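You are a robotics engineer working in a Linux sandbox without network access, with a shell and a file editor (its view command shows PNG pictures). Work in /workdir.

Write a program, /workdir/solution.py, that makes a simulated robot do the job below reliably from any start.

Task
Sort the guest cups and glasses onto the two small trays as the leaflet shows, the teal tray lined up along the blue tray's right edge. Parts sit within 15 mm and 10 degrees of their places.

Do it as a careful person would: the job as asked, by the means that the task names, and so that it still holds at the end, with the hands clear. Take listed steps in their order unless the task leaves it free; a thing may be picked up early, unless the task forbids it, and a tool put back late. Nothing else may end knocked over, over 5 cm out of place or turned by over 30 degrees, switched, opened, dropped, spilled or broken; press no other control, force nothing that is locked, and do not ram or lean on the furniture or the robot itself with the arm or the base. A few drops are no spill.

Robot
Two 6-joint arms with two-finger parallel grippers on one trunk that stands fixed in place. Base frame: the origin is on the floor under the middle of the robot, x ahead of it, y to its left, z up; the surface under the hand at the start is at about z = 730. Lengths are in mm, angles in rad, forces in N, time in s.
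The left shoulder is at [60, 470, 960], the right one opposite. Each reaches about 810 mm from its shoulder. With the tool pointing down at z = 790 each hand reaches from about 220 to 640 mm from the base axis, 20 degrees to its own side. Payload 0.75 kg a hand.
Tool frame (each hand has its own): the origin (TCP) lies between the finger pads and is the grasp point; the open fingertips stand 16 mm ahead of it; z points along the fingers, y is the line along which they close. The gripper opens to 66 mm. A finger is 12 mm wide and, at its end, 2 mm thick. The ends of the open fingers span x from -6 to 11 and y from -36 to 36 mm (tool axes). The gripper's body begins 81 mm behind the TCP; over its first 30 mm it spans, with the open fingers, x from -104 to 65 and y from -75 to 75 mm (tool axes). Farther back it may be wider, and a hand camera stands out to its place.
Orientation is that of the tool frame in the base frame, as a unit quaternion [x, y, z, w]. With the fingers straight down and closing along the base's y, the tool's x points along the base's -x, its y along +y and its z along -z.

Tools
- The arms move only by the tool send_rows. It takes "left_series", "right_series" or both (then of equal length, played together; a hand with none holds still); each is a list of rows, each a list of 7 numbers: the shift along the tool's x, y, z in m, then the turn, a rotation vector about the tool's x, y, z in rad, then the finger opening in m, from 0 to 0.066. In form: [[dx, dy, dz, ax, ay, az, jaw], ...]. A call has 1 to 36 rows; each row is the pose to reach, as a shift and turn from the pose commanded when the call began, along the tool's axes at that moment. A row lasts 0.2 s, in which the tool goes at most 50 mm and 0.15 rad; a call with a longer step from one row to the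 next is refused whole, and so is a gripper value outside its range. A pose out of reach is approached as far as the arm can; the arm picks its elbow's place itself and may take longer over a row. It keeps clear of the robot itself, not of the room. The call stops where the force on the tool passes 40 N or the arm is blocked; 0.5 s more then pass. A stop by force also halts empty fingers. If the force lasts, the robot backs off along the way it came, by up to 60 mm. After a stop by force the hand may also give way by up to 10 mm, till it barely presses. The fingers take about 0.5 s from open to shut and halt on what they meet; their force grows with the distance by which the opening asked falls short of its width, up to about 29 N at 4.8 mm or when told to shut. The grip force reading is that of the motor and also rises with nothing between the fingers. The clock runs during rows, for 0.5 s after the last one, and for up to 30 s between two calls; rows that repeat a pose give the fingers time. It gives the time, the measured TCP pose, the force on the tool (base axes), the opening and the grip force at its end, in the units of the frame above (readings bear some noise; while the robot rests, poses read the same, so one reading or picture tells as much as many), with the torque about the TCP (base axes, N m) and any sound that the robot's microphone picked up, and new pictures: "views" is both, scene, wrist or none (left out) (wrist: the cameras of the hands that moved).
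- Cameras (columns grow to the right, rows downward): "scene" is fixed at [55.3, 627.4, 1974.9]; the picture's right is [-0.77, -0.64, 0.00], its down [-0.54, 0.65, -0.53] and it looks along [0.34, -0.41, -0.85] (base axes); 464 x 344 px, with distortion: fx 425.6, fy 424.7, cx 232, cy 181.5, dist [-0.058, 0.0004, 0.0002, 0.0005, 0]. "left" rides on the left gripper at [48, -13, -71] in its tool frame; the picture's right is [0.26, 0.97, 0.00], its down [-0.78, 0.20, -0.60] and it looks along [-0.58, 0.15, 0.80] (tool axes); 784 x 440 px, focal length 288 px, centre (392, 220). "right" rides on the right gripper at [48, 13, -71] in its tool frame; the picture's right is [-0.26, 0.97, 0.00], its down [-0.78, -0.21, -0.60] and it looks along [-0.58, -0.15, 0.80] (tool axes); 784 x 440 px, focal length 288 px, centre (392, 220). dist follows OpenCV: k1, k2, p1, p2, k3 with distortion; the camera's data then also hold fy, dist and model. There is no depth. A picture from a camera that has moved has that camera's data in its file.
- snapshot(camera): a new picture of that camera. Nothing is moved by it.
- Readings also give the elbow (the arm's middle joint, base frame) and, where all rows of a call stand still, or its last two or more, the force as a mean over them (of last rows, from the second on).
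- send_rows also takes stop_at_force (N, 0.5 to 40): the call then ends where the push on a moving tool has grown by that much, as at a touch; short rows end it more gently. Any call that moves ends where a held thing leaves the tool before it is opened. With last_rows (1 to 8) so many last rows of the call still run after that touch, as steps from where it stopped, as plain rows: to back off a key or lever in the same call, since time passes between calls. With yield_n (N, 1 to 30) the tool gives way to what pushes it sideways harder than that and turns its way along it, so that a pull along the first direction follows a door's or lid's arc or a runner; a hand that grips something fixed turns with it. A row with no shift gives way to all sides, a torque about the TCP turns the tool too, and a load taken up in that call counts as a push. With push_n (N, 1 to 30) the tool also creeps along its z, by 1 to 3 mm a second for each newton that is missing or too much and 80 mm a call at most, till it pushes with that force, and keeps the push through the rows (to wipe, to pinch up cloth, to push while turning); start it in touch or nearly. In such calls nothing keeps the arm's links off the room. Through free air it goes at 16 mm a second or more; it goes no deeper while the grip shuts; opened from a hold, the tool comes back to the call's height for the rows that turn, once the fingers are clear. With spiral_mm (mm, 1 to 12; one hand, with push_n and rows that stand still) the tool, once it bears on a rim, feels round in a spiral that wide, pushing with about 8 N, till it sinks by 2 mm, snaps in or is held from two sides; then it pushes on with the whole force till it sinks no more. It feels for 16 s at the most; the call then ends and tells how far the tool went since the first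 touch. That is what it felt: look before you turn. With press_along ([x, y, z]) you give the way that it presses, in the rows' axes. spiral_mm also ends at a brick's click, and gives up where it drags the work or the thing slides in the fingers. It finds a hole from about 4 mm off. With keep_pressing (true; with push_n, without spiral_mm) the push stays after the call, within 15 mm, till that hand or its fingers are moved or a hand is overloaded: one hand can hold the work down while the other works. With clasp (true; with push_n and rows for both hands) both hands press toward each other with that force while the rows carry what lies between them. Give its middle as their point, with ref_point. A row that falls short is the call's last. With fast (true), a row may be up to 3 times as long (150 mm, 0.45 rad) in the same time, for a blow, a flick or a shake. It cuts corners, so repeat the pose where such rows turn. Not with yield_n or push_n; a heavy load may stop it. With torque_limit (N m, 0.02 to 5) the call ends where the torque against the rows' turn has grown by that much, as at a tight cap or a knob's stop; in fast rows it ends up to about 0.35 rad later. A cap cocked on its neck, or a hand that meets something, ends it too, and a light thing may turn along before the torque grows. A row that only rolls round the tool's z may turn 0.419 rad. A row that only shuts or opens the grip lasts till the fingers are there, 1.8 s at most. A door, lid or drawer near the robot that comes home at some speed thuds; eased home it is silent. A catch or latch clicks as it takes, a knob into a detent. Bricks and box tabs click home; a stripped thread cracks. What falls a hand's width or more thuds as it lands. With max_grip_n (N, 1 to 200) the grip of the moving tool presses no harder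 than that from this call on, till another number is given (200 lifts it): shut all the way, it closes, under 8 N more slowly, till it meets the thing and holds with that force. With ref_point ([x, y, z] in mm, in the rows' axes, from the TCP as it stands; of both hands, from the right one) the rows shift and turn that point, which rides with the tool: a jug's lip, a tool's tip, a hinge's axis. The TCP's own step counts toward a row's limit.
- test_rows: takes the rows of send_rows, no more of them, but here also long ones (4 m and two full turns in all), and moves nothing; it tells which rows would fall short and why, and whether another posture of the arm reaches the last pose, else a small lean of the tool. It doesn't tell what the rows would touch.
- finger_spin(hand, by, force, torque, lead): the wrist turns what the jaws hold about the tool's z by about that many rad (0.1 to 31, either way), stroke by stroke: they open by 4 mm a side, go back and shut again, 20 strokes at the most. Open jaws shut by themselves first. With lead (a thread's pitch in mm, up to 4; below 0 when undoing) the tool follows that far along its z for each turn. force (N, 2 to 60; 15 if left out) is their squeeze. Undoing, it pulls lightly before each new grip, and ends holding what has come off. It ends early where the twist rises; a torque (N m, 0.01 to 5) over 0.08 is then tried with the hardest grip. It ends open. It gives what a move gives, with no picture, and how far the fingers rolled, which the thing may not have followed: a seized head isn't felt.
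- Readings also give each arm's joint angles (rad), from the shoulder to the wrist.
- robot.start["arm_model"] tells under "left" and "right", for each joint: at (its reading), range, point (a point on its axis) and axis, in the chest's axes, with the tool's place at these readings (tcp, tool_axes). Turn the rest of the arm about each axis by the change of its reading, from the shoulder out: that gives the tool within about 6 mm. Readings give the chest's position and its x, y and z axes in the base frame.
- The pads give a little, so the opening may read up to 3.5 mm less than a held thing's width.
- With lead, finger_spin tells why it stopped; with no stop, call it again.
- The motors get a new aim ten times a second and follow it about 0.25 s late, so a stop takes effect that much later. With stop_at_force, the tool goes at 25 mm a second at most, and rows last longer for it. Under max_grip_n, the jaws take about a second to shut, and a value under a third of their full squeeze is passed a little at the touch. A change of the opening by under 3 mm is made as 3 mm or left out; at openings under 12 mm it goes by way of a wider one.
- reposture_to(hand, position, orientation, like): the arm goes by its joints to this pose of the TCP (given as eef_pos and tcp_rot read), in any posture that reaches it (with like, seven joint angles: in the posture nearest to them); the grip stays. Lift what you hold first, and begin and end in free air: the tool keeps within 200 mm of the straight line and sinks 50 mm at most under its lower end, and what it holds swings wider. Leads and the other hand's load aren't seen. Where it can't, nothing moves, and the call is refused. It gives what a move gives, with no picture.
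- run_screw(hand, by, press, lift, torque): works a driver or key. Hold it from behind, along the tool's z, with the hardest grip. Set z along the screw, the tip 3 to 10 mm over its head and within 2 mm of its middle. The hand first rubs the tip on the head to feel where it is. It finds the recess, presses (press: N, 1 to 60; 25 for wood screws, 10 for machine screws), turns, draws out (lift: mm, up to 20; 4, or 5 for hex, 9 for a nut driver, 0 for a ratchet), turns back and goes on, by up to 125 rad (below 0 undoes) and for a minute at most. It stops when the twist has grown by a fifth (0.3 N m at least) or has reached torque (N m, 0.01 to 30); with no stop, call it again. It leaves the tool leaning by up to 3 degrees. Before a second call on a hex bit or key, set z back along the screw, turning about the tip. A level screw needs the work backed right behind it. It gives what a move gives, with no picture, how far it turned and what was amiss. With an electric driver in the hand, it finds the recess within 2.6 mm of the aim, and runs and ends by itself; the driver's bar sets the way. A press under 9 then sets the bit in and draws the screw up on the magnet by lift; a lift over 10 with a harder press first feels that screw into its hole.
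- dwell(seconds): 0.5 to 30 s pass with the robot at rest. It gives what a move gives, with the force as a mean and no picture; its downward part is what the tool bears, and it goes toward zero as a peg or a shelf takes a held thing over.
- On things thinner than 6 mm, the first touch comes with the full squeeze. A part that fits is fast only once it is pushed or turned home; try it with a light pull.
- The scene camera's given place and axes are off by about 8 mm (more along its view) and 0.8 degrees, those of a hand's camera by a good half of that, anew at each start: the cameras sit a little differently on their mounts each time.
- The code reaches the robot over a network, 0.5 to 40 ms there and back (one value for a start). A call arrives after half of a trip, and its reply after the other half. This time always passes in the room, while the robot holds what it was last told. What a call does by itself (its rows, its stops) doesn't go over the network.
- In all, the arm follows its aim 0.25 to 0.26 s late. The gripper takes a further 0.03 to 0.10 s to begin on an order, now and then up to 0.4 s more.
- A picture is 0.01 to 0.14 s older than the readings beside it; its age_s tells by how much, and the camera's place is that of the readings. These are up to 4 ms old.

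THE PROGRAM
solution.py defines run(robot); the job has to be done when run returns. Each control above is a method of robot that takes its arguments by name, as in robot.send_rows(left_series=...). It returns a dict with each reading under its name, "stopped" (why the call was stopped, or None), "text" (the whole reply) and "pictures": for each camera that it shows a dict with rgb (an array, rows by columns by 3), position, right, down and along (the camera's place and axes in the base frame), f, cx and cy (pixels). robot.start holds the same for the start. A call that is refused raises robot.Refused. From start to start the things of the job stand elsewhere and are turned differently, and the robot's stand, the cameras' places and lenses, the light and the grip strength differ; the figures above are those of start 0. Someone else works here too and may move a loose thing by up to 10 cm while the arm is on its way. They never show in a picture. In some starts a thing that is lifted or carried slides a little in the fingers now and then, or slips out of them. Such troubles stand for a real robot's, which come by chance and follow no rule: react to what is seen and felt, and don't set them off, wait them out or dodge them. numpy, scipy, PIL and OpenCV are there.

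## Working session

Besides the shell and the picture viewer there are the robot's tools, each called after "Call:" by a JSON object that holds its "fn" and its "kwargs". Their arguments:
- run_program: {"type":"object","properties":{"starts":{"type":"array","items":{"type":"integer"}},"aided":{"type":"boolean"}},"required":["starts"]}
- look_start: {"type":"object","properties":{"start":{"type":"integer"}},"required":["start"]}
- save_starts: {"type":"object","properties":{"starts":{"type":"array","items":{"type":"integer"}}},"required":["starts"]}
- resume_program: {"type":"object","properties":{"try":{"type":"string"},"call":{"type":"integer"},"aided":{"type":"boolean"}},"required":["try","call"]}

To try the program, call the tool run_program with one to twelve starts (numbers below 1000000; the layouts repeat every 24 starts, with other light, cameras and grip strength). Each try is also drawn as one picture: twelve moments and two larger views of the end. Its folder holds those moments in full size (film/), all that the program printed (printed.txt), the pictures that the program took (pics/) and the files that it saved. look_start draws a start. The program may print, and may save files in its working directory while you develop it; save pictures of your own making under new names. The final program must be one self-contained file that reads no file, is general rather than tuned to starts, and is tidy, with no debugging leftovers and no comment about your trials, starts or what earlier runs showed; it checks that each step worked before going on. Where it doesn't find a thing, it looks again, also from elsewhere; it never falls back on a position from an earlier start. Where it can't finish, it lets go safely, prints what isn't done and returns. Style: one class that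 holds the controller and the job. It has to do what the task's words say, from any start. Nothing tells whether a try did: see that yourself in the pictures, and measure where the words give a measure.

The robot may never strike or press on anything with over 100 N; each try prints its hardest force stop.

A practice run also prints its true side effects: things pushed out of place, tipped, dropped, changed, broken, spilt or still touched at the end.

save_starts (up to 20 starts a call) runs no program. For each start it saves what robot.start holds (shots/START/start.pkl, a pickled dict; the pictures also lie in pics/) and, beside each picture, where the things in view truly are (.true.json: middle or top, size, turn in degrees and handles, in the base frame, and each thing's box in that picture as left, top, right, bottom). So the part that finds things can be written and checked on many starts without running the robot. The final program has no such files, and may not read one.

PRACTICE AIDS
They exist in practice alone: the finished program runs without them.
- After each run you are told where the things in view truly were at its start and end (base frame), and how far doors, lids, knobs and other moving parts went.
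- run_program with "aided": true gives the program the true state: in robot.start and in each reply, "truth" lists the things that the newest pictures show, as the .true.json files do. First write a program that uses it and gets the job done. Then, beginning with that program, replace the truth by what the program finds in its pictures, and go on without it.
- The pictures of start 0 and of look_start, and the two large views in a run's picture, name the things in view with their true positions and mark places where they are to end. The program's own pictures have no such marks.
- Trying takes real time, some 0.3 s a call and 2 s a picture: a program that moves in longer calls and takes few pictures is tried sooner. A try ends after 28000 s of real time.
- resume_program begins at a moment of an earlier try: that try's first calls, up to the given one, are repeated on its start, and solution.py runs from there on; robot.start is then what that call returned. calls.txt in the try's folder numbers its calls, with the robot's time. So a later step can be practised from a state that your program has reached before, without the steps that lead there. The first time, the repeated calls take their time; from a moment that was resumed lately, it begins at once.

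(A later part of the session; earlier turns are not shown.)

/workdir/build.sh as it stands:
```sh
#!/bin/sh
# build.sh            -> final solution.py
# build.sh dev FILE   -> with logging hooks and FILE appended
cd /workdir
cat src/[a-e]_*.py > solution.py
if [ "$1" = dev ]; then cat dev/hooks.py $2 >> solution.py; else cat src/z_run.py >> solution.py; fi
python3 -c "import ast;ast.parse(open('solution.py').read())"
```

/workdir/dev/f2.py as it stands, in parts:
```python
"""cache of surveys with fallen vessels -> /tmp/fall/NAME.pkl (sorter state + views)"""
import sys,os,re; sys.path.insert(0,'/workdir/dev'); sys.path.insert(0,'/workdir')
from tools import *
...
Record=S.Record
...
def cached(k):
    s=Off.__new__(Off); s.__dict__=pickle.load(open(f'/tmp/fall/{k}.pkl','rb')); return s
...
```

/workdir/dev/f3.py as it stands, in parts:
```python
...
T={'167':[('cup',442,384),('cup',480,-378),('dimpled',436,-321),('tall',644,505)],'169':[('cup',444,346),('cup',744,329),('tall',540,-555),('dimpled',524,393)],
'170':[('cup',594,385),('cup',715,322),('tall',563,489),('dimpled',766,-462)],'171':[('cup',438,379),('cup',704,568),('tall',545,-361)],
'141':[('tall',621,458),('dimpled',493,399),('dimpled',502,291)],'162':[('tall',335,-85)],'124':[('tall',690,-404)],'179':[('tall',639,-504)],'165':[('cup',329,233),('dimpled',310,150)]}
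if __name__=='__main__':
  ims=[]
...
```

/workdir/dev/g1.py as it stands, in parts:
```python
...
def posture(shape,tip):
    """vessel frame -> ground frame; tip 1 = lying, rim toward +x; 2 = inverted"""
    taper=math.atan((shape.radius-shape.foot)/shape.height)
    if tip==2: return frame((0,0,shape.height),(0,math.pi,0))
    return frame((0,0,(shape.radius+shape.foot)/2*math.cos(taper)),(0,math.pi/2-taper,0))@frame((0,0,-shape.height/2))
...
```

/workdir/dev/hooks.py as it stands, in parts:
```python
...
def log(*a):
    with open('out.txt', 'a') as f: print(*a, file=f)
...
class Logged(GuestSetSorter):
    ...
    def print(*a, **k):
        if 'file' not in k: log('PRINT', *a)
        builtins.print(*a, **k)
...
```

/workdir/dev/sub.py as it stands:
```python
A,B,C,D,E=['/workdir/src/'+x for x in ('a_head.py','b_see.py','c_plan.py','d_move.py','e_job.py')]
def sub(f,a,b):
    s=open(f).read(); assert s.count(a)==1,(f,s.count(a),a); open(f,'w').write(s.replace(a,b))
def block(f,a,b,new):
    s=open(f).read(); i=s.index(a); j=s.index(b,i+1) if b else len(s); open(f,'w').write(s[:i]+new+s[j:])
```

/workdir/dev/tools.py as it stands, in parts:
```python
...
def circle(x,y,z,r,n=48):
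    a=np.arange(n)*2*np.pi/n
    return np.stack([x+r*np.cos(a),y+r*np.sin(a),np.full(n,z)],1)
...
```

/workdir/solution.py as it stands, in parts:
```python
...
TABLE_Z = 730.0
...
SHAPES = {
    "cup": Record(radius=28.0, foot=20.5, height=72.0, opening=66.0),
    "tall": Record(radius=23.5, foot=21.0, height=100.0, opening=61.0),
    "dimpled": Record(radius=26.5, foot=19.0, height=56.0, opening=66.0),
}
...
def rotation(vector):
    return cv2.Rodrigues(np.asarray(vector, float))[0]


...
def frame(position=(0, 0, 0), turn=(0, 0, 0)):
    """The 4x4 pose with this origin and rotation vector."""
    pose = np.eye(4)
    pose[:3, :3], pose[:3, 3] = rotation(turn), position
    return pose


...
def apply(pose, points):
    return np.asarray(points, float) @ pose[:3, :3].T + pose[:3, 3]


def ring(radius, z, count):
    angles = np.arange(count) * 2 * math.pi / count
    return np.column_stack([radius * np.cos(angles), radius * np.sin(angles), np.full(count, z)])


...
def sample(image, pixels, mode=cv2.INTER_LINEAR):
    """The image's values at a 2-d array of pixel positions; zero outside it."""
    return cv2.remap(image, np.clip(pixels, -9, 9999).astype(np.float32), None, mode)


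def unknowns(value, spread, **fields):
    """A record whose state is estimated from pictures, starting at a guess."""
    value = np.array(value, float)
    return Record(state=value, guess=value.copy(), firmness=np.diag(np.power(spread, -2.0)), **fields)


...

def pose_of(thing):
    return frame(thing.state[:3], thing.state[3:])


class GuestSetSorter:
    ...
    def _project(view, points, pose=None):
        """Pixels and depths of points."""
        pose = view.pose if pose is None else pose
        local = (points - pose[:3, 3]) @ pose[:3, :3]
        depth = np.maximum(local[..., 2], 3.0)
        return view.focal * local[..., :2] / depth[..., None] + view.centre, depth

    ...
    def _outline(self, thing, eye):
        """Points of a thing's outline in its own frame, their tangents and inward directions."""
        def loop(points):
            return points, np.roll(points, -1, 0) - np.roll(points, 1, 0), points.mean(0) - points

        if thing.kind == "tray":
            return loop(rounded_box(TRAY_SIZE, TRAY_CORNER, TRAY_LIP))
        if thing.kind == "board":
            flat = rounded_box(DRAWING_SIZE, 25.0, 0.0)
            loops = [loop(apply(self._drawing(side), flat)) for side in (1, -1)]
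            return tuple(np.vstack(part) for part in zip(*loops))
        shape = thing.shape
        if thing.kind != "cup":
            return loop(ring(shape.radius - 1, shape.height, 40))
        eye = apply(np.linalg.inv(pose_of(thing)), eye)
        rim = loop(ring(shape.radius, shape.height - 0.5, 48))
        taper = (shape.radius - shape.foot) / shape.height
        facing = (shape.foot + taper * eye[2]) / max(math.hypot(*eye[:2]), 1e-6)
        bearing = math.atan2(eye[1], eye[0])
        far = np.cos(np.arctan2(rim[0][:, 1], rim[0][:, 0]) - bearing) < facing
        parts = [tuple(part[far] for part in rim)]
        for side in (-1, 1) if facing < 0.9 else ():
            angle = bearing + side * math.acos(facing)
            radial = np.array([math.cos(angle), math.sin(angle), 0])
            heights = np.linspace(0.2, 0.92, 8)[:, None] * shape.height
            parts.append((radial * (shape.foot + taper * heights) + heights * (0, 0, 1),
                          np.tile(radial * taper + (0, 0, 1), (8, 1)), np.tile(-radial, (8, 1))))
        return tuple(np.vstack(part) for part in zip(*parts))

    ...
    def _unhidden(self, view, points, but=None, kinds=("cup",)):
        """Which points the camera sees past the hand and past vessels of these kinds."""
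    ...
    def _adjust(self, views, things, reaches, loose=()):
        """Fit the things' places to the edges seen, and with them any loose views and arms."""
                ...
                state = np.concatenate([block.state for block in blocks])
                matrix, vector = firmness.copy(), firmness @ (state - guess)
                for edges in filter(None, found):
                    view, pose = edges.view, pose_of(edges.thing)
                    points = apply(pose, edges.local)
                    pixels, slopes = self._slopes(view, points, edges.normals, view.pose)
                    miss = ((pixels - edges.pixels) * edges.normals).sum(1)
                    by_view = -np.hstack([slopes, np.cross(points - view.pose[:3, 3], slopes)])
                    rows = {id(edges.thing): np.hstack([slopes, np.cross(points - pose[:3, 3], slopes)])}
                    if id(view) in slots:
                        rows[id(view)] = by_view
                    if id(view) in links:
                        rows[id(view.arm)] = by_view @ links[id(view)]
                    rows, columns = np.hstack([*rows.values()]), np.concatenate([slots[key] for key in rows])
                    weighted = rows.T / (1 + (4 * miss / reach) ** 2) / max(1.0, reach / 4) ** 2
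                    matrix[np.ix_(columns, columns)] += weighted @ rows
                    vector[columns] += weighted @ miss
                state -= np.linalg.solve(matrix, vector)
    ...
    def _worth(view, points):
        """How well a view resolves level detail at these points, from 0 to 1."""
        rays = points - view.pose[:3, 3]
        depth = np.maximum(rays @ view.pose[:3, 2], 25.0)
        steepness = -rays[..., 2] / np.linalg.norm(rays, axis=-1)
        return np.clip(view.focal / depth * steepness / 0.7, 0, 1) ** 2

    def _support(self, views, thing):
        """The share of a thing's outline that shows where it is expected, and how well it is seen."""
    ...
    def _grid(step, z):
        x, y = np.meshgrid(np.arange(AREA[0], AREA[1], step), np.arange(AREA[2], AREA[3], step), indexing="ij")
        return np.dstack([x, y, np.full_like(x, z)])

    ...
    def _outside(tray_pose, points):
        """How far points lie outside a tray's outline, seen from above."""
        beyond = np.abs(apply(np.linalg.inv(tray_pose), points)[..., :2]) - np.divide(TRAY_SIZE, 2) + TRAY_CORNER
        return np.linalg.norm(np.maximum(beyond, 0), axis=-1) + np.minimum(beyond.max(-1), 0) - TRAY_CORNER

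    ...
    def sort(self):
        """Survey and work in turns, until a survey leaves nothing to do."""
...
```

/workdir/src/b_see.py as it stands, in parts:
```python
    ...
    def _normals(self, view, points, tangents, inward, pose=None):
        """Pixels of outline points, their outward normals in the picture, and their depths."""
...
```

View /workdir/v/a.png

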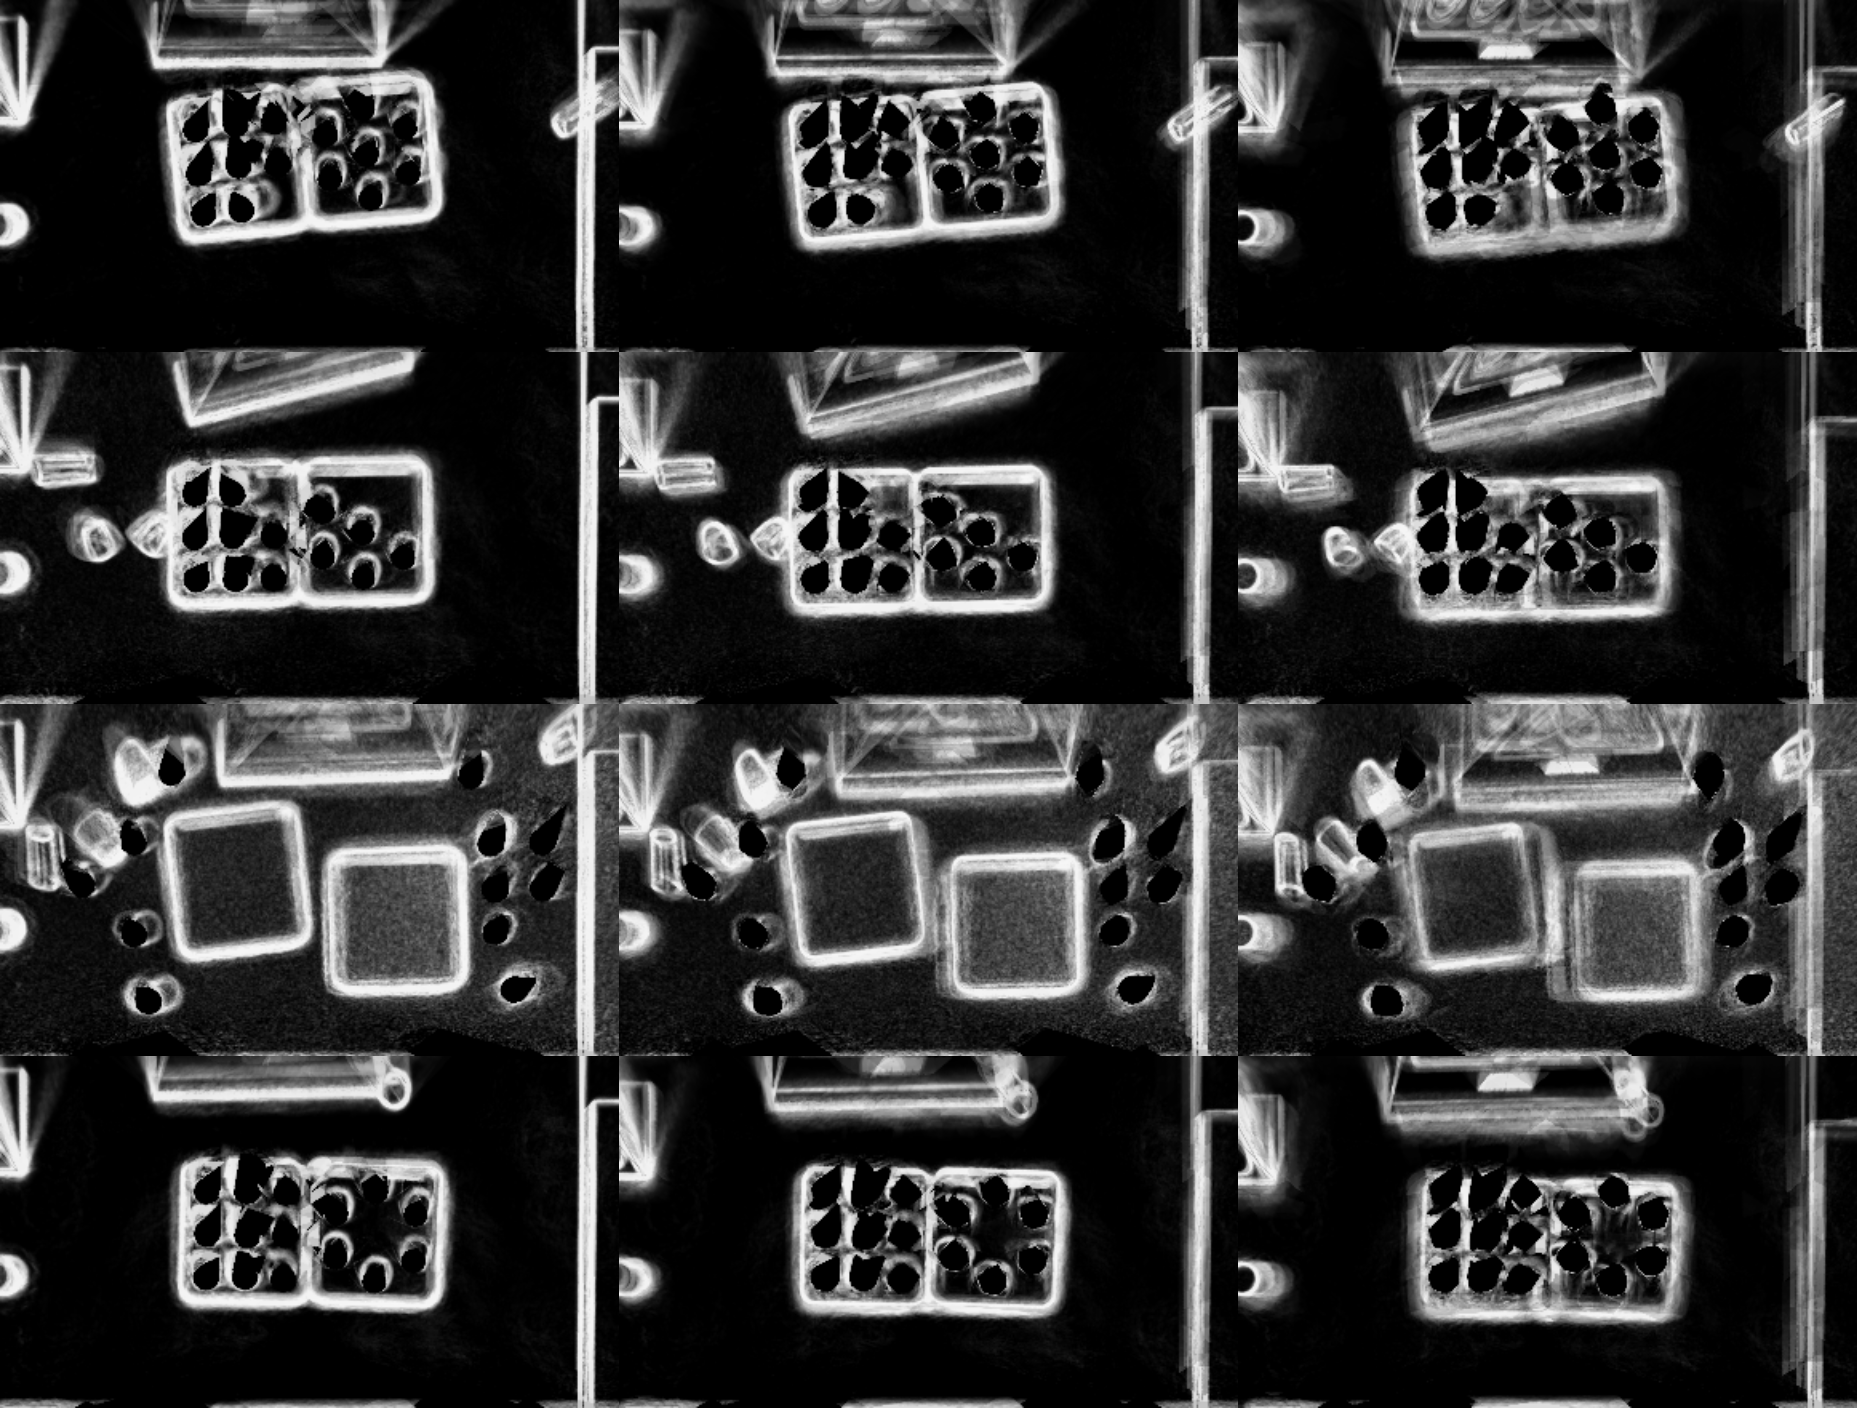

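```bash
cd /workdir && export OMP_NUM_THREADS=1 && rm /tmp/fall/*_V.npy; cat > /tmp/t.py <<'EOF'
import sys; sys.path.insert(0,'/workdir/dev')
from sub import *
sub(A,'''def unknowns(value, spread, **fields):
    """A record whose state is estimated from pictures, starting at a guess."""
    value = np.array(value, float)
    return Record(state=value, guess=value.copy(), firmness=np.diag(np.power(spread, -2.0)), **fields)
''','''def unknowns(value, spread, **fields):
    """A record whose state is estimated from pictures, starting at a guess."""
    value = np.array(value, float)
    return Record(state=value, guess=value.copy(), firmness=np.diag(np.power(spread, -2.0)), **fields)
''')
sub(A,'''def pose_of(thing):
    return frame(thing.state[:3], thing.state[3:])
''','''def fallen(kind, spot, yaw, posture):
    """A vessel that is on its side, its rim toward the yaw, or on its rim. Its state is the spot under its middle."""
    return unknowns((*spot[:2], TABLE_Z, 0, 0, yaw), (15, 15, 1, 1e-5, 1e-5, 0.3 if posture == "lying" else 1e-5),
                    kind=kind, shape=SHAPES[kind], colour="fallen", posture=posture)


def posture_of(thing):
    return getattr(thing, "posture", "upright")


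def pose_of(thing):
    pose = frame(thing.state[:3], thing.state[3:])
    if posture_of(thing) == "inverted":
        return pose @ frame((0, 0, thing.shape.height), (0, math.pi, 0))
    if posture_of(thing) == "lying":
        shape = thing.shape
        tipped = math.atan2(shape.height, shape.radius - shape.foot)
        return pose @ frame((0, 0, (shape.radius + shape.foot) / 2), (0, tipped, 0)) @ frame((0, 0, -shape.height / 2))
    return pose
''')
sub(B,'''        if thing.kind != "cup":
            return loop(ring(shape.radius - 1, shape.height, 40))
        eye = apply(np.linalg.inv(pose_of(thing)), eye)
        rim = loop(ring(shape.radius, shape.height - 0.5, 48))
        taper = (shape.radius - shape.foot) / shape.height
        facing = (shape.foot + taper * eye[2]) / max(math.hypot(*eye[:2]), 1e-6)
        bearing = math.atan2(eye[1], eye[0])
        far = np.cos(np.arctan2(rim[0][:, 1], rim[0][:, 0]) - bearing) < facing
        parts = [tuple(part[far] for part in rim)]
        for side in (-1, 1) if facing < 0.9 else ():
''','''        upright = posture_of(thing) == "upright"
        if upright and thing.kind != "cup":
            return loop(ring(shape.radius - 1, shape.height, 40))
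        eye = apply(np.linalg.inv(pose_of(thing)), eye)
        taper = (shape.radius - shape.foot) / shape.height
        facing = (shape.foot + taper * eye[2]) / max(math.hypot(*eye[:2]), 1e-6)
        bearing = math.atan2(eye[1], eye[0])
        far = np.cos(np.arange(48) * math.pi / 24 - bearing) < facing
        rim, foot = loop(ring(shape.radius, shape.height - 0.5, 48)), loop(ring(shape.foot, 0, 48))
        parts = [tuple(part[far == (upright or eye[2] > shape.height)] for part in rim)]
        if not upright:
            parts.append(tuple(part[far == (eye[2] < 0)] for part in foot))
        for side in (-1, 1) if abs(facing) < 0.9 else ():
''')
sub(B,'''np.cross(points - pose[:3, 3], slopes)])}
                    if id(view) in slots''','''np.cross(points - edges.thing.state[:3], slopes)])}
                    if id(view) in slots''')
EOF
python3 /tmp/t.py && ./build.sh && cd dev && cat > g2.py <<'EOF'
from f3 import *
from solution import *
T['39']=[('dimpled',756,-150)]
def edge_map(s,views,step=3.0):
    tot=0;wt=0.3
    grid=s._grid(step,TABLE_Z+23)
    for v in views:
        hid=np.zeros(v.open.shape,np.uint8)
        for o in s.vessels:
            px,d=s._project(v,apply(pose_of(o),np.vstack([ring(o.shape.foot+2,-1,12),ring(o.shape.radius+2,o.shape.height+2,12)])))
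            if d.min()>10: cv2.fillConvexPoly(hid,cv2.convexHull(px.round().astype(np.int32)),1)
        op=v.open*(1-cv2.dilate(hid,np.ones((5,5),np.uint8)))
        L=cv2.GaussianBlur(np.log(v.rgb.mean(2)+20),(0,0),1.2)
        g=np.hypot(*np.gradient(L))
        e=np.clip(cv2.dilate(g,np.ones((3,3),np.uint8))/0.015-.3,0,1)
        px,d=s._project(v,grid); w=s._worth(v,grid)*(d>25)*sample(op,px)
        tot=tot+w*sample(e,px); wt=wt+w
    m=tot/wt
    for t in s.trays.values(): m*=s._outside(pose_of(t),grid)>8
    return grid,m.astype(np.float32)
def crop(s,v,things,P,n=200,span=150):
    c,d=s._project(v,P); z=n/(span*v.focal/d); M=np.float32([[z,0,n/2-z*c[0]],[0,z,n/2-z*c[1]]])
    im=np.clip(cv2.warpAffine(v.rgb[...,::-1],M,(n,n),flags=cv2.INTER_CUBIC),0,255).astype(np.uint8)
    for t in things:
        px=s._project(v,apply(pose_of(t),s._outline(t,v.pose[:3,3])[0]))[0]@M[:,:2].T+M[:,2]
        for p in px: cv2.circle(im,tuple(np.round(p*16).astype(int).tolist()),10,(255,0,255),-1,cv2.LINE_AA,4)
    return im
def bestviews(s,P,n):
    vs=[v for v in s.views if s._unhidden(v,P+ring(25,0,8)).mean()>.7]
    vs.sort(key=lambda v:-s._worth(v,P)-.01*v.focal/s._project(v,P)[1]); return vs[:n]
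if __name__=='__main__':
  ims=[]
  for k in sys.argv[1:]:
    s=cached(k); grid_,m=edge_map(s,s.views)
    off=np.dstack(np.mgrid[-26:27,-26:27])*3.
    for kind,x,y in T[k]:
        sh=SHAPES[kind]; near=np.linalg.norm(grid_[...,:2]-(x,y),axis=2)<40; res=[]
        for yaw in np.radians(np.arange(0,180,15)):
            out=(np.abs(off@rotation((0,0,yaw))[:2,:2])-(sh.height/2,sh.radius)).max(2)
            ker=np.where(out<0,1/(out<0).sum(),-1.*(out<15)/((out>=0)&(out<15)).sum())
            sc=cv2.filter2D(m,-1,ker); pk=np.unravel_index((sc*near).argmax(),sc.shape); res.append((sc[pk],yaw,grid_[pk],sc.max()))
        sc,yaw,P,mx=max(res,key=lambda r:r[0]); fits=[]
        t0=time.time()
        for yw,po in [(yaw+d,'lying') for d in np.arange(0,6.2,np.pi/4)]+[(0,'inverted')]:
            f=fallen(kind,P,yw,po); s._adjust(s.views,[f],(10,6,3,3)); f.su=s._support(s.views,f); fits.append(f)
        fits.sort(key=lambda f:-f.su[0])
        print(k,kind,x,y,'box %.2f/%.2f'%(sc,max(r[3] for r in res)),P[:2],round(np.degrees(yaw)),'%.1fs'%(time.time()-t0),' | '.join('%s %.0f %.0f %.0f: %.2f'%(f.posture[0],*f.state[:2],np.degrees(f.state[5])%360,f.su[0]) for f in fits[:5]))
        row=[crop(s,v,fits[:1],P) for v in bestviews(s,P,8)]; ims+=row+[0*row[0]]*(8-len(row))
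    del s
  cv2.imwrite('/workdir/v/a.png',grid(ims,8))
EOF
python3 g2.py 179 141 162 124 39
```

```text
179 tall 639 -504 box 0.34/0.41 [ 605. -490.] 60 1.1s l 608 -491 329: 0.12 | l 615 -511 281: 0.08 | l 609 -486 12: 0.08 | l 608 -490 153: 0.07 | l 606 -494 223: 0.07
141 tall 621 458 box 0.33/0.51 [629. 419.] 30 1.1s l 630 417 94: 0.14 | l 630 421 94: 0.14 | l 628 420 267: 0.11 | i 640 428 360: 0.10 | l 629 421 274: 0.10
141 dimpled 493 399 box 0.41/0.47 [515. 401.] 60 1.0s l 502 395 204: 0.45 | l 507 407 130: 0.19 | l 512 390 276: 0.14 | l 508 400 220: 0.11 | l 514 401 31: 0.11
141 dimpled 502 291 box 0.47/0.47 [521. 296.] 90 1.0s l 511 293 131: 0.28 | l 515 294 275: 0.23 | l 520 290 61: 0.22 | l 520 297 227: 0.20 | l 517 295 316: 0.19
162 tall 335 -85 box 0.42/0.43 [332. -67.] 105 0.9s i 333 -66 360: 0.14 | l 334 -70 286: 0.05 | l 335 -70 105: 0.05 | l 331 -63 326: 0.03 | l 331 -65 149: 0.02
124 tall 690 -404 box 0.32/0.41 [ 665. -400.] 165 1.2s i 671 -402 0: 0.15 | l 678 -401 169: 0.14 | l 665 -399 350: 0.11 | l 666 -404 119: 0.09 | l 665 -403 297: 0.09
39 dimpled 756 -150 box 0.24/0.37 [ 773. -178.] 30 1.4s l 785 -172 296: 0.24 | l 786 -174 111: 0.20 | l 787 -169 217: 0.17 | l 781 -170 82: 0.17 | l 786 -170 268: 0.16
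```

View /workdir/v/a.png

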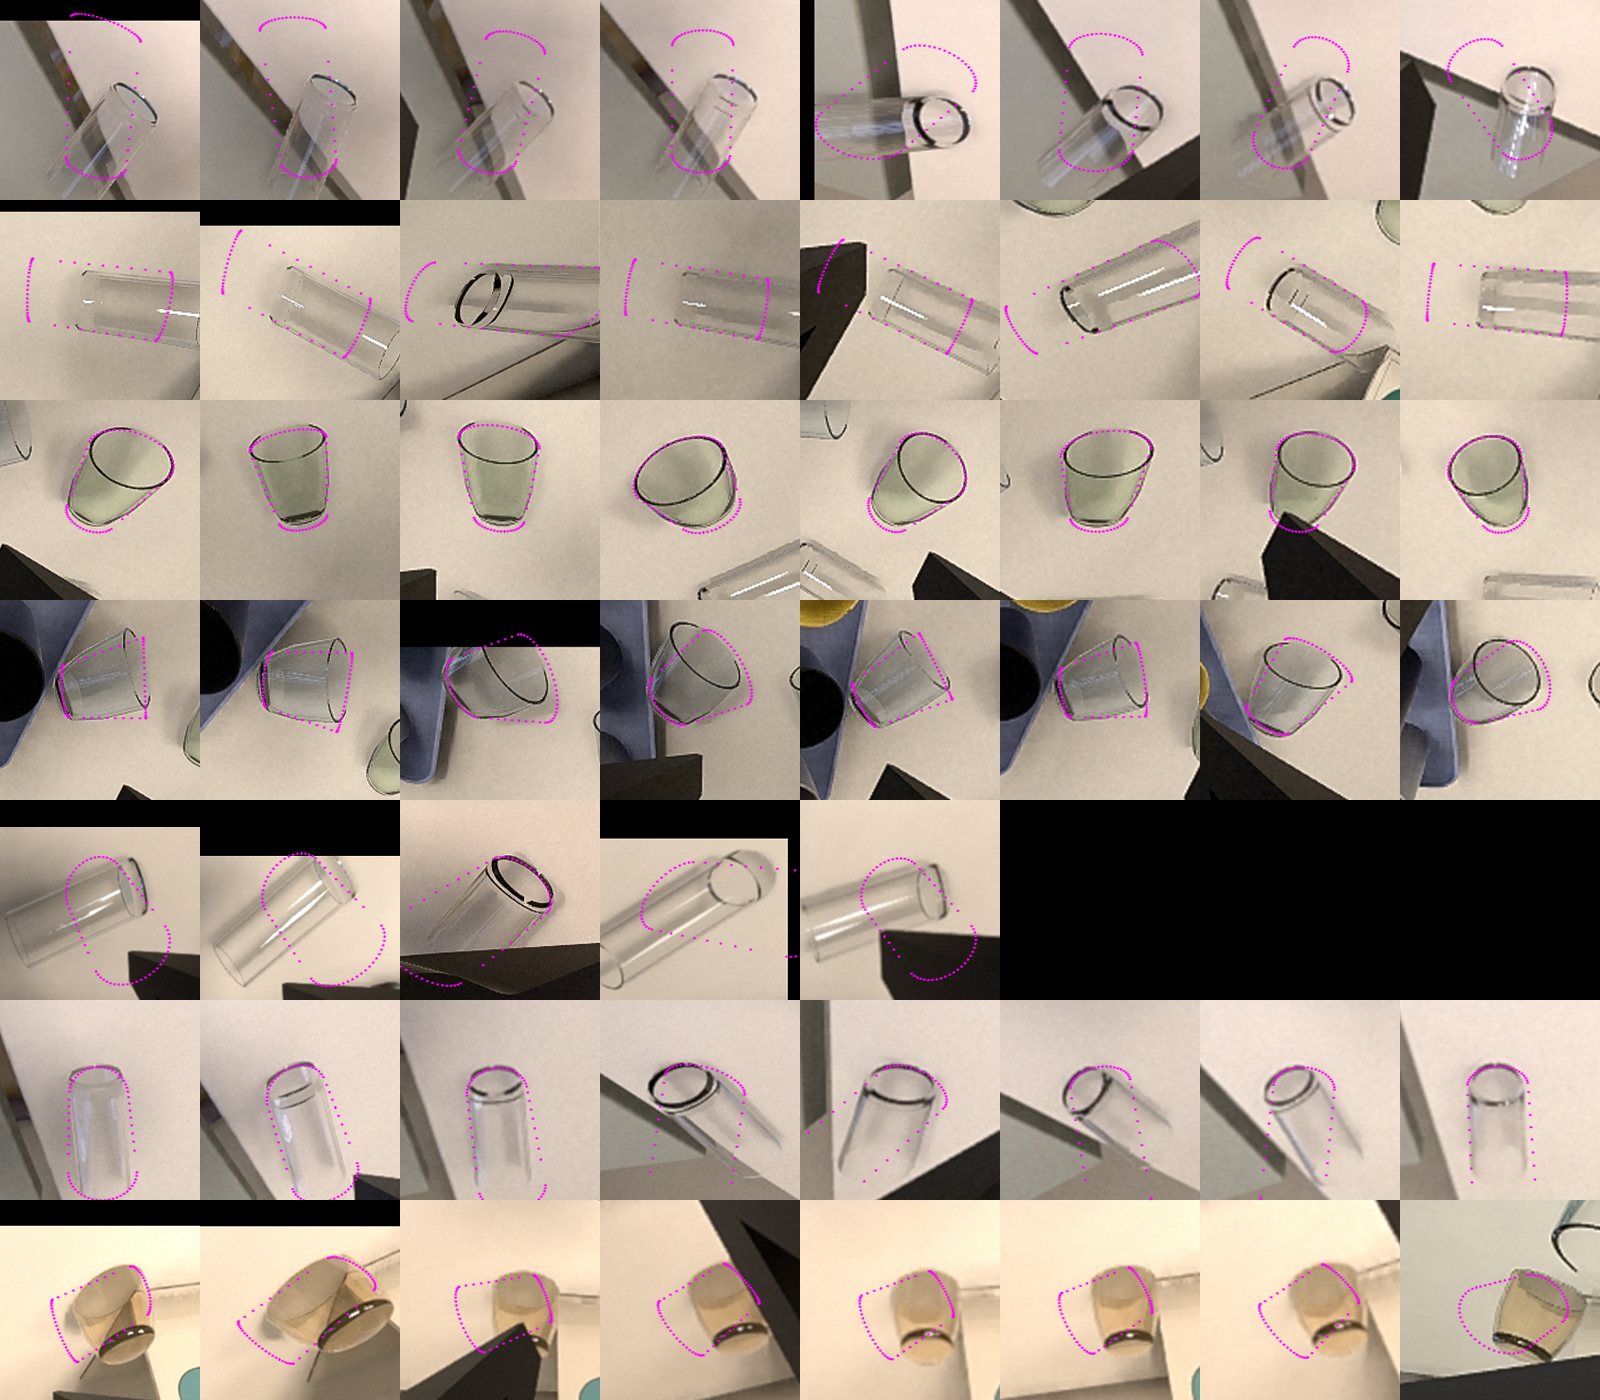

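```bash
cd /workdir/dev && export OMP_NUM_THREADS=1 && cat > g3.py <<'EOF'
from g2 import *
T['39']=[('dimpled',778,-165)]
def grain(v,sig=1.5):
    L=cv2.GaussianBlur(np.log(v.rgb+20),(0,0),0.8)
    gy,gx=np.gradient(L,axis=(0,1))
    t=cv2.GaussianBlur(np.dstack([(gx*gx-gy*gy).sum(2),(2*gx*gy).sum(2),(gx*gx+gy*gy).sum(2)]),(0,0),sig)
    return t[...,:2]*(v.open/(t[...,2]+2*np.median(t[...,2])))[...,None]
def match(s,views,f,shifts):
    tot=0;wt=.3
    pose=pose_of(f)
    for v in views:
        loc,tan,inw=s._outline(f,v.pose[:3,3]); P=apply(pose,loc); seen=s._unhidden(v,P,None,tuple(SHAPES))
        if seen.sum()<8: continue
        _,n,_=s._normals(v,P[seen],tan[seen]@pose[:3,:3].T,inw[seen]@pose[:3,:3].T)
        dbl=np.column_stack([n[:,0]**2-n[:,1]**2,2*n[:,0]*n[:,1]])
        g=sample(v.grain,s._project(v,P[seen]+shifts[:,None])[0])
        w=s._worth(v,f.state[:3]+(0,0,25))
        tot=tot+w*np.einsum('ijk,jk->i',g,dbl)/len(P); wt+=w*seen.mean()
    return tot/wt+np.zeros(len(shifts))
shifts=np.column_stack([np.mgrid[-42:43:3,-42:43:3].reshape(2,-1).T,np.zeros(29*29)])
if __name__=='__main__':
  ims=[]; out={}
  for k in sys.argv[1:]:
    s=cached(k)
    for v in s.views: v.grain=grain(v)
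    for kind,x,y in T[k]:
        t0=time.time(); P=np.array([x+10,y-12,755.]); vs=bestviews(s,P,12); fits=[]
        for yw,po in [(d,'lying') for d in np.radians(np.arange(0,360,10))]+[(0,'inverted')]:
            sc=match(s,vs,fallen(kind,P,yw,po),shifts); f=fallen(kind,P+shifts[sc.argmax()],yw,po); f.sc=sc.max(); fits.append(f)
        fits.sort(key=lambda f:-f.sc); b=fits[0]; out[k,x]=b
        alt=[f for f in fits if f.posture!=b.posture or np.cos(f.state[5]-b.state[5])<.8][:2]
        print(k,kind,x,y,len(vs),'%.1fs'%(time.time()-t0),' | '.join('%s %.0f %.0f %.0f: %.2f'%(f.posture[0],*f.state[:2],np.degrees(f.state[5])%360,f.sc) for f in [b]+alt))
        row=[crop(s,v,[b],b.state[:3]+(0,0,25)) for v in vs[:8]]; ims+=row+[0*row[0]]*(8-len(row))
    del s
  cv2.imwrite('/workdir/v/a.png',grid(ims,8))
EOF
python3 g3.py 179 141 162 124 39
```

```text
179 tall 639 -504 10 0.9s l 643 -510 300: 0.38 | l 643 -510 130: 0.34 | l 643 -510 120: 0.33
141 tall 621 458 9 0.8s l 628 452 270: 0.38 | l 625 452 90: 0.38 | l 625 452 100: 0.36
141 dimpled 493 399 11 0.9s l 500 393 200: 0.74 | l 494 393 10: 0.48 | l 494 393 30: 0.46
141 dimpled 502 291 8 0.6s l 509 288 140: 0.54 | l 506 282 180: 0.35 | l 506 294 290: 0.34
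162 tall 335 -85 5 0.4s l 345 -85 300: 0.50 | l 345 -85 120: 0.39 | l 345 -85 130: 0.33
124 tall 690 -404 12 0.9s l 697 -407 350: 0.49 | l 697 -407 170: 0.45 | l 697 -404 180: 0.38
39 dimpled 778 -165 12 1.0s i 791 -159 0: 0.64 | l 788 -162 20: 0.38 | l 788 -159 30: 0.38
```

View /workdir/v/a.png

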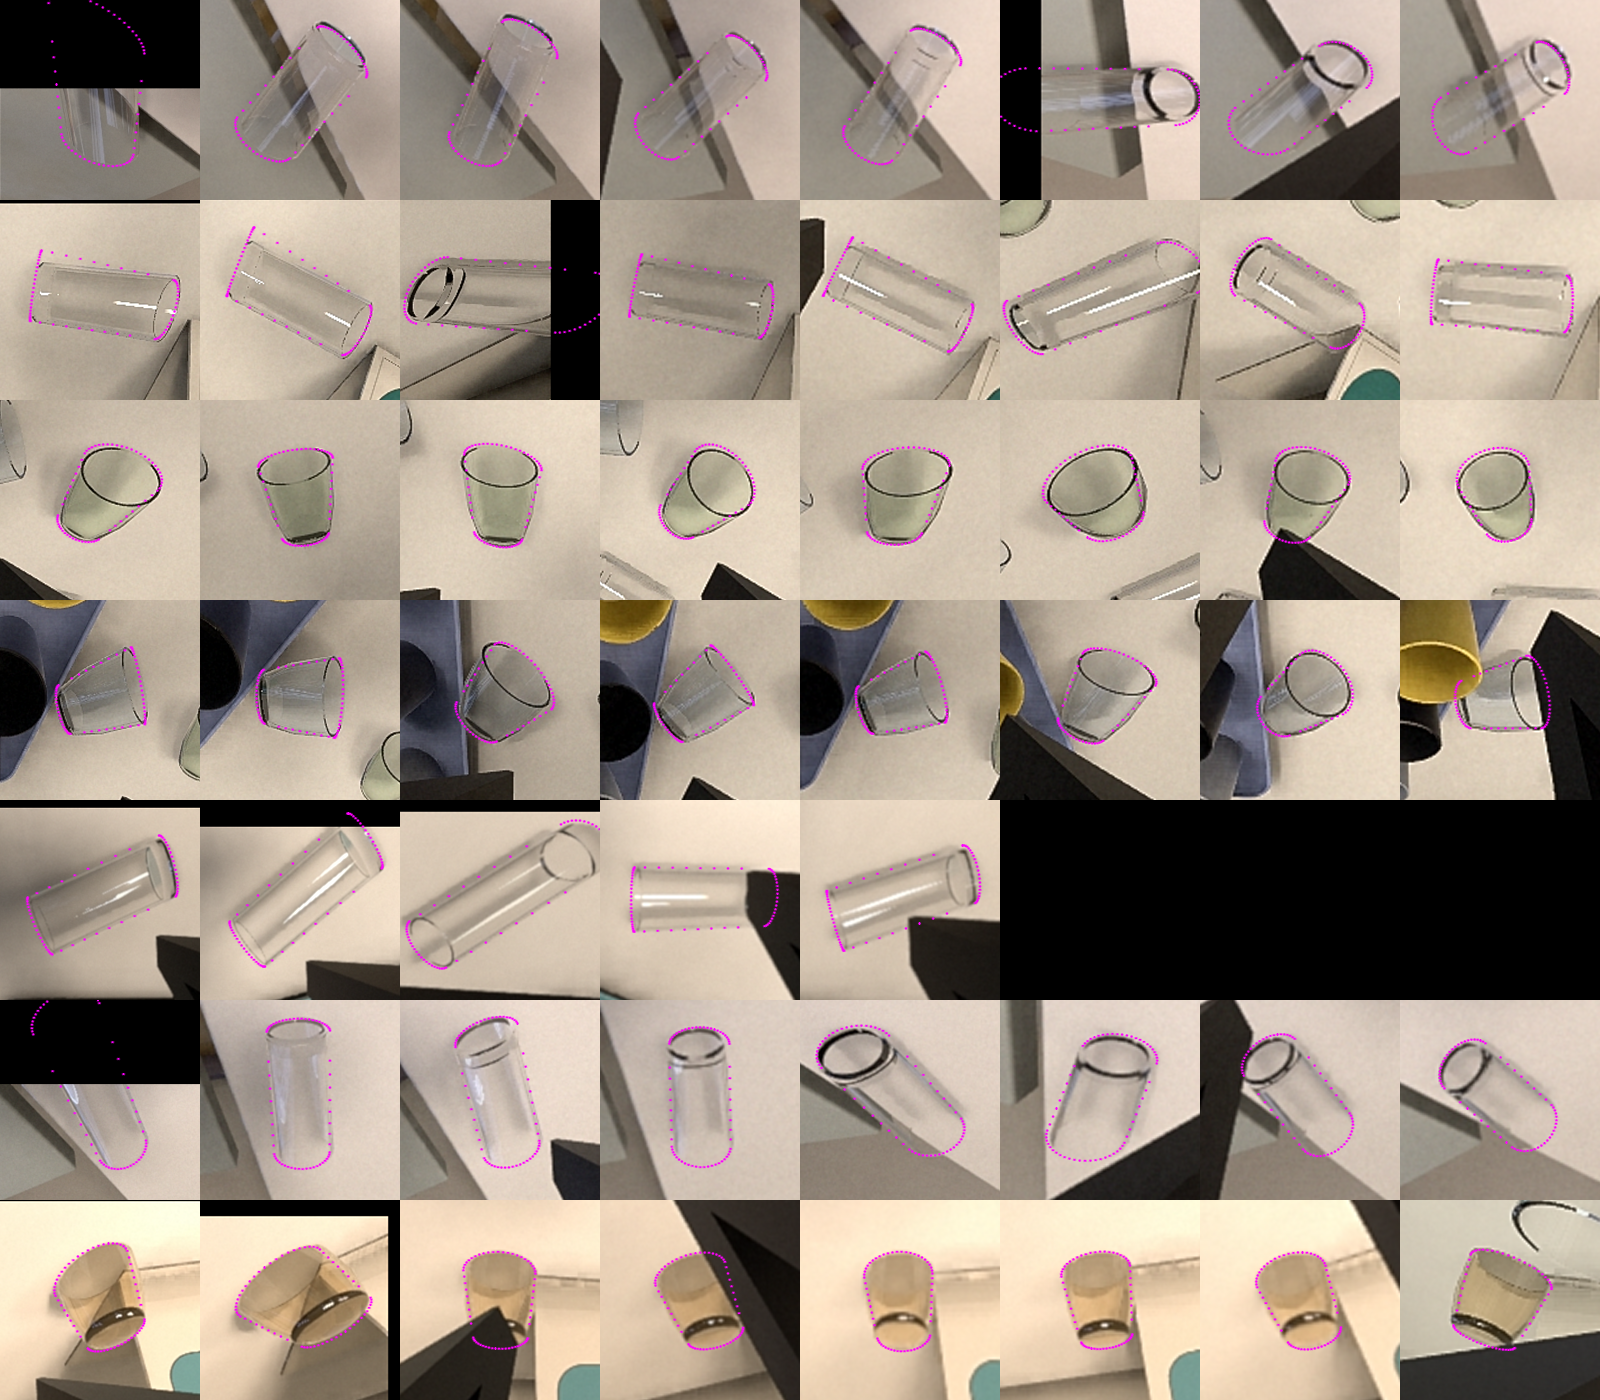

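```bash
cd /workdir/dev && export OMP_NUM_THREADS=1 && cat > g4.py <<'EOF'
from g3 import *
known={('179',639):300,('141',621):90,('162',335):300,('124',690):350}
fine=np.column_stack([np.mgrid[-6:7:1,-6:7:1].reshape(2,-1).T,np.zeros(169)])
maps={}
for k in ('179','141','162','124','39','169','170','171','165','167'):
    s=cached(k)
    for v in s.views: v.grain=grain(v,1.0)
    for kind,x,y in T[k]:
        P=np.array([x+5,y,755.]); vs=bestviews(s,P,12); fits=[]
        if not vs: print(k,kind,'unseen'); continue
        for yw,po in [(d,'lying') for d in np.radians(np.arange(0,360,10) if (k,x) not in known else [known[k,x]])]+[(0,'inverted')]:
            sc=match(s,vs,fallen(kind,P,yw,po),shifts); f=fallen(kind,P+shifts[sc.argmax()],yw,po); f.sc=sc.max(); fits.append(f)
        b=max(fits,key=lambda f:f.sc); fits=[]
        for d in np.radians(np.arange(-8,9,2)):
            sc=match(s,vs,fallen(kind,b.state,b.state[5]+d,b.posture),fine); f=fallen(kind,b.state[:3]+fine[sc.argmax()],b.state[5]+d,b.posture); f.sc=sc.max(); fits.append(f)
        b=max(fits,key=lambda f:f.sc); pose=pose_of(b)
        print(k,kind,x,y,len(vs),b.posture,b.state[:2],np.degrees(b.state[5]).round(),round(b.sc,2))
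        R=np.arange(10,32,.5); Z=np.arange(-6,b.shape.height+7,1.); M=np.zeros((len(R),len(Z))); M2=M.copy()
        for v in vs:
            u=ring(1,0,40); tan=np.column_stack([-u[:,1],u[:,0],u[:,2]])
            loc=R[:,None,None,None]*u+Z[None,:,None,None]*np.array([0,0,1.]); W=apply(pose,loc.reshape(-1,3))
            px,n,_=s._normals(v,W,np.tile(tan,(len(R)*len(Z),1))@pose[:3,:3].T,-np.tile(u,(len(R)*len(Z),1))@pose[:3,:3].T)
            dbl=np.column_stack([n[:,0]**2-n[:,1]**2,2*n[:,0]*n[:,1]])
            g=sample(v.grain,px.reshape(-1,40,2)).reshape(-1,2); M+=(g*dbl).sum(1).reshape(len(R),len(Z),40).mean(2)/len(vs)
        maps[k,kind,x]=(M,b.sc,b.posture)
    del s
pickle.dump(maps,open('/tmp/fall/maps.pkl','wb'))
ims=[]
for (k,kind,x),(M,sc,po) in sorted(maps.items(),key=lambda a:a[0][1]):
    im=np.zeros((44,113)); im[:,:M.shape[1]]=M; im=cv2.applyColorMap(np.clip(cv2.resize(im[::-1],None,fx=4,fy=3,interpolation=0)*400,0,255).astype(np.uint8),cv2.COLORMAP_JET)
    cv2.putText(im,f'{k}{kind}{x}{po[0]} {sc:.2f}',(150,125),0,.5,(255,255,255),1); ims.append(im)
    if sc>.3:
        i=np.unravel_index(M[:,:22].argmax(),(44,22)); j=np.unravel_index(M[:,-14:].argmax(),(44,14)); print(k,kind,'low ring r %.1f z %d %.2f'%(10+i[0]/2,i[1]-6,M[:,:22].max()),'top r %.1f z %d %.2f'%(10+j[0]/2,M.shape[1]-14+j[1]-6,M[:,-14:].max()))
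cv2.imwrite('/workdir/v/a.png',grid(ims,3))
EOF
python3 g4.py
```

```text
179 tall 639 -504 9 lying [ 641. -507.] 304.0 0.5
141 tall 621 458 9 lying [629. 452.] 94.0 0.41
141 dimpled 493 399 11 lying [500. 394.] 202.0 0.79
141 dimpled 502 291 8 lying [509. 289.] 146.0 0.63
162 tall 335 -85 6 lying [346. -84.] 300.0 0.58
124 tall 690 -404 12 lying [ 696. -406.] 352.0 0.55
39 dimpled 778 -165 12 inverted [ 789. -160.] 0.0 0.69
169 cup 444 346 9 lying [446. 347.] 130.0 0.74
169 cup 744 329 12 lying [747. 331.] 22.0 0.83
169 tall 540 -555 6 lying [ 544. -557.] 234.0 0.45
169 dimpled 524 393 10 lying [526. 396.] 170.0 0.73
170 cup 594 385 9 lying [597. 387.] 44.0 0.71
170 cup 715 322 12 lying [716. 325.] 204.0 0.86
170 tall 563 489 10 lying [563. 492.] 184.0 0.58
170 dimpled 766 -462 12 lying [ 772. -464.] 294.0 0.42
171 cup 438 379 11 lying [442. 377.] 56.0 0.76
171 cup 704 568 9 lying [684. 615.] 328.0 0.42
171 tall 545 -361 9 lying [ 548. -366.] 346.0 0.62
165 cup 329 233 5 lying [333. 229.] 302.0 0.68
165 dimpled 310 150 6 lying [334. 146.] 4.0 0.2
167 cup 442 384 10 lying [446. 383.] -2.0 0.74
167 cup 480 -378 10 lying [ 482. -379.] 156.0 0.78
167 dimpled 436 -321 7 lying [ 439. -320.] 92.0 0.58
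167 tall 644 505 9 lying [667. 497.] 292.0 0.18
169 cup low ring r 13.5 z -1 0.42 top r 26.5 z 72 0.51
169 cup low ring r 17.5 z 0 0.66 top r 27.0 z 72 0.45
170 cup low ring r 19.0 z -2 0.54 top r 27.5 z 72 0.45
170 cup low ring r 19.0 z 2 0.44 top r 27.5 z 71 0.86
171 cup low ring r 17.5 z -2 0.48 top r 26.5 z 73 0.43
171 cup low ring r 11.0 z 3 0.33 top r 30.0 z 78 0.27
165 cup low ring r 16.5 z -1 0.35 top r 25.0 z 72 0.50
167 cup low ring r 15.5 z -1 0.56 top r 27.0 z 72 0.25
167 cup low ring r 17.5 z 1 0.37 top r 26.5 z 71 0.57
141 dimpled low ring r 16.0 z -3 0.39 top r 27.0 z 52 0.83
141 dimpled low ring r 16.5 z -2 0.41 top r 26.5 z 53 0.57
39 dimpled low ring r 20.0 z 4 0.61 top r 24.5 z 54 0.63
169 dimpled low ring r 15.5 z -3 0.47 top r 27.0 z 54 0.73
170 dimpled low ring r 20.5 z 2 0.59 top r 22.5 z 59 0.24
167 dimpled low ring r 16.5 z -2 0.20 top r 27.5 z 54 0.41
179 tall low ring r 19.5 z -3 0.64 top r 29.0 z 93 0.11
141 tall low ring r 18.5 z -1 0.32 top r 21.5 z 102 0.25
162 tall low ring r 21.5 z 1 0.48 top r 22.5 z 99 0.22
124 tall low ring r 18.5 z -1 0.65 top r 19.0 z 102 0.20
169 tall low ring r 12.0 z -3 0.58 top r 20.5 z 101 0.16
170 tall low ring r 21.5 z 4 0.44 top r 24.5 z 98 0.56
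171 tall low ring r 22.0 z 1 0.50 top r 23.0 z 100 0.24
```

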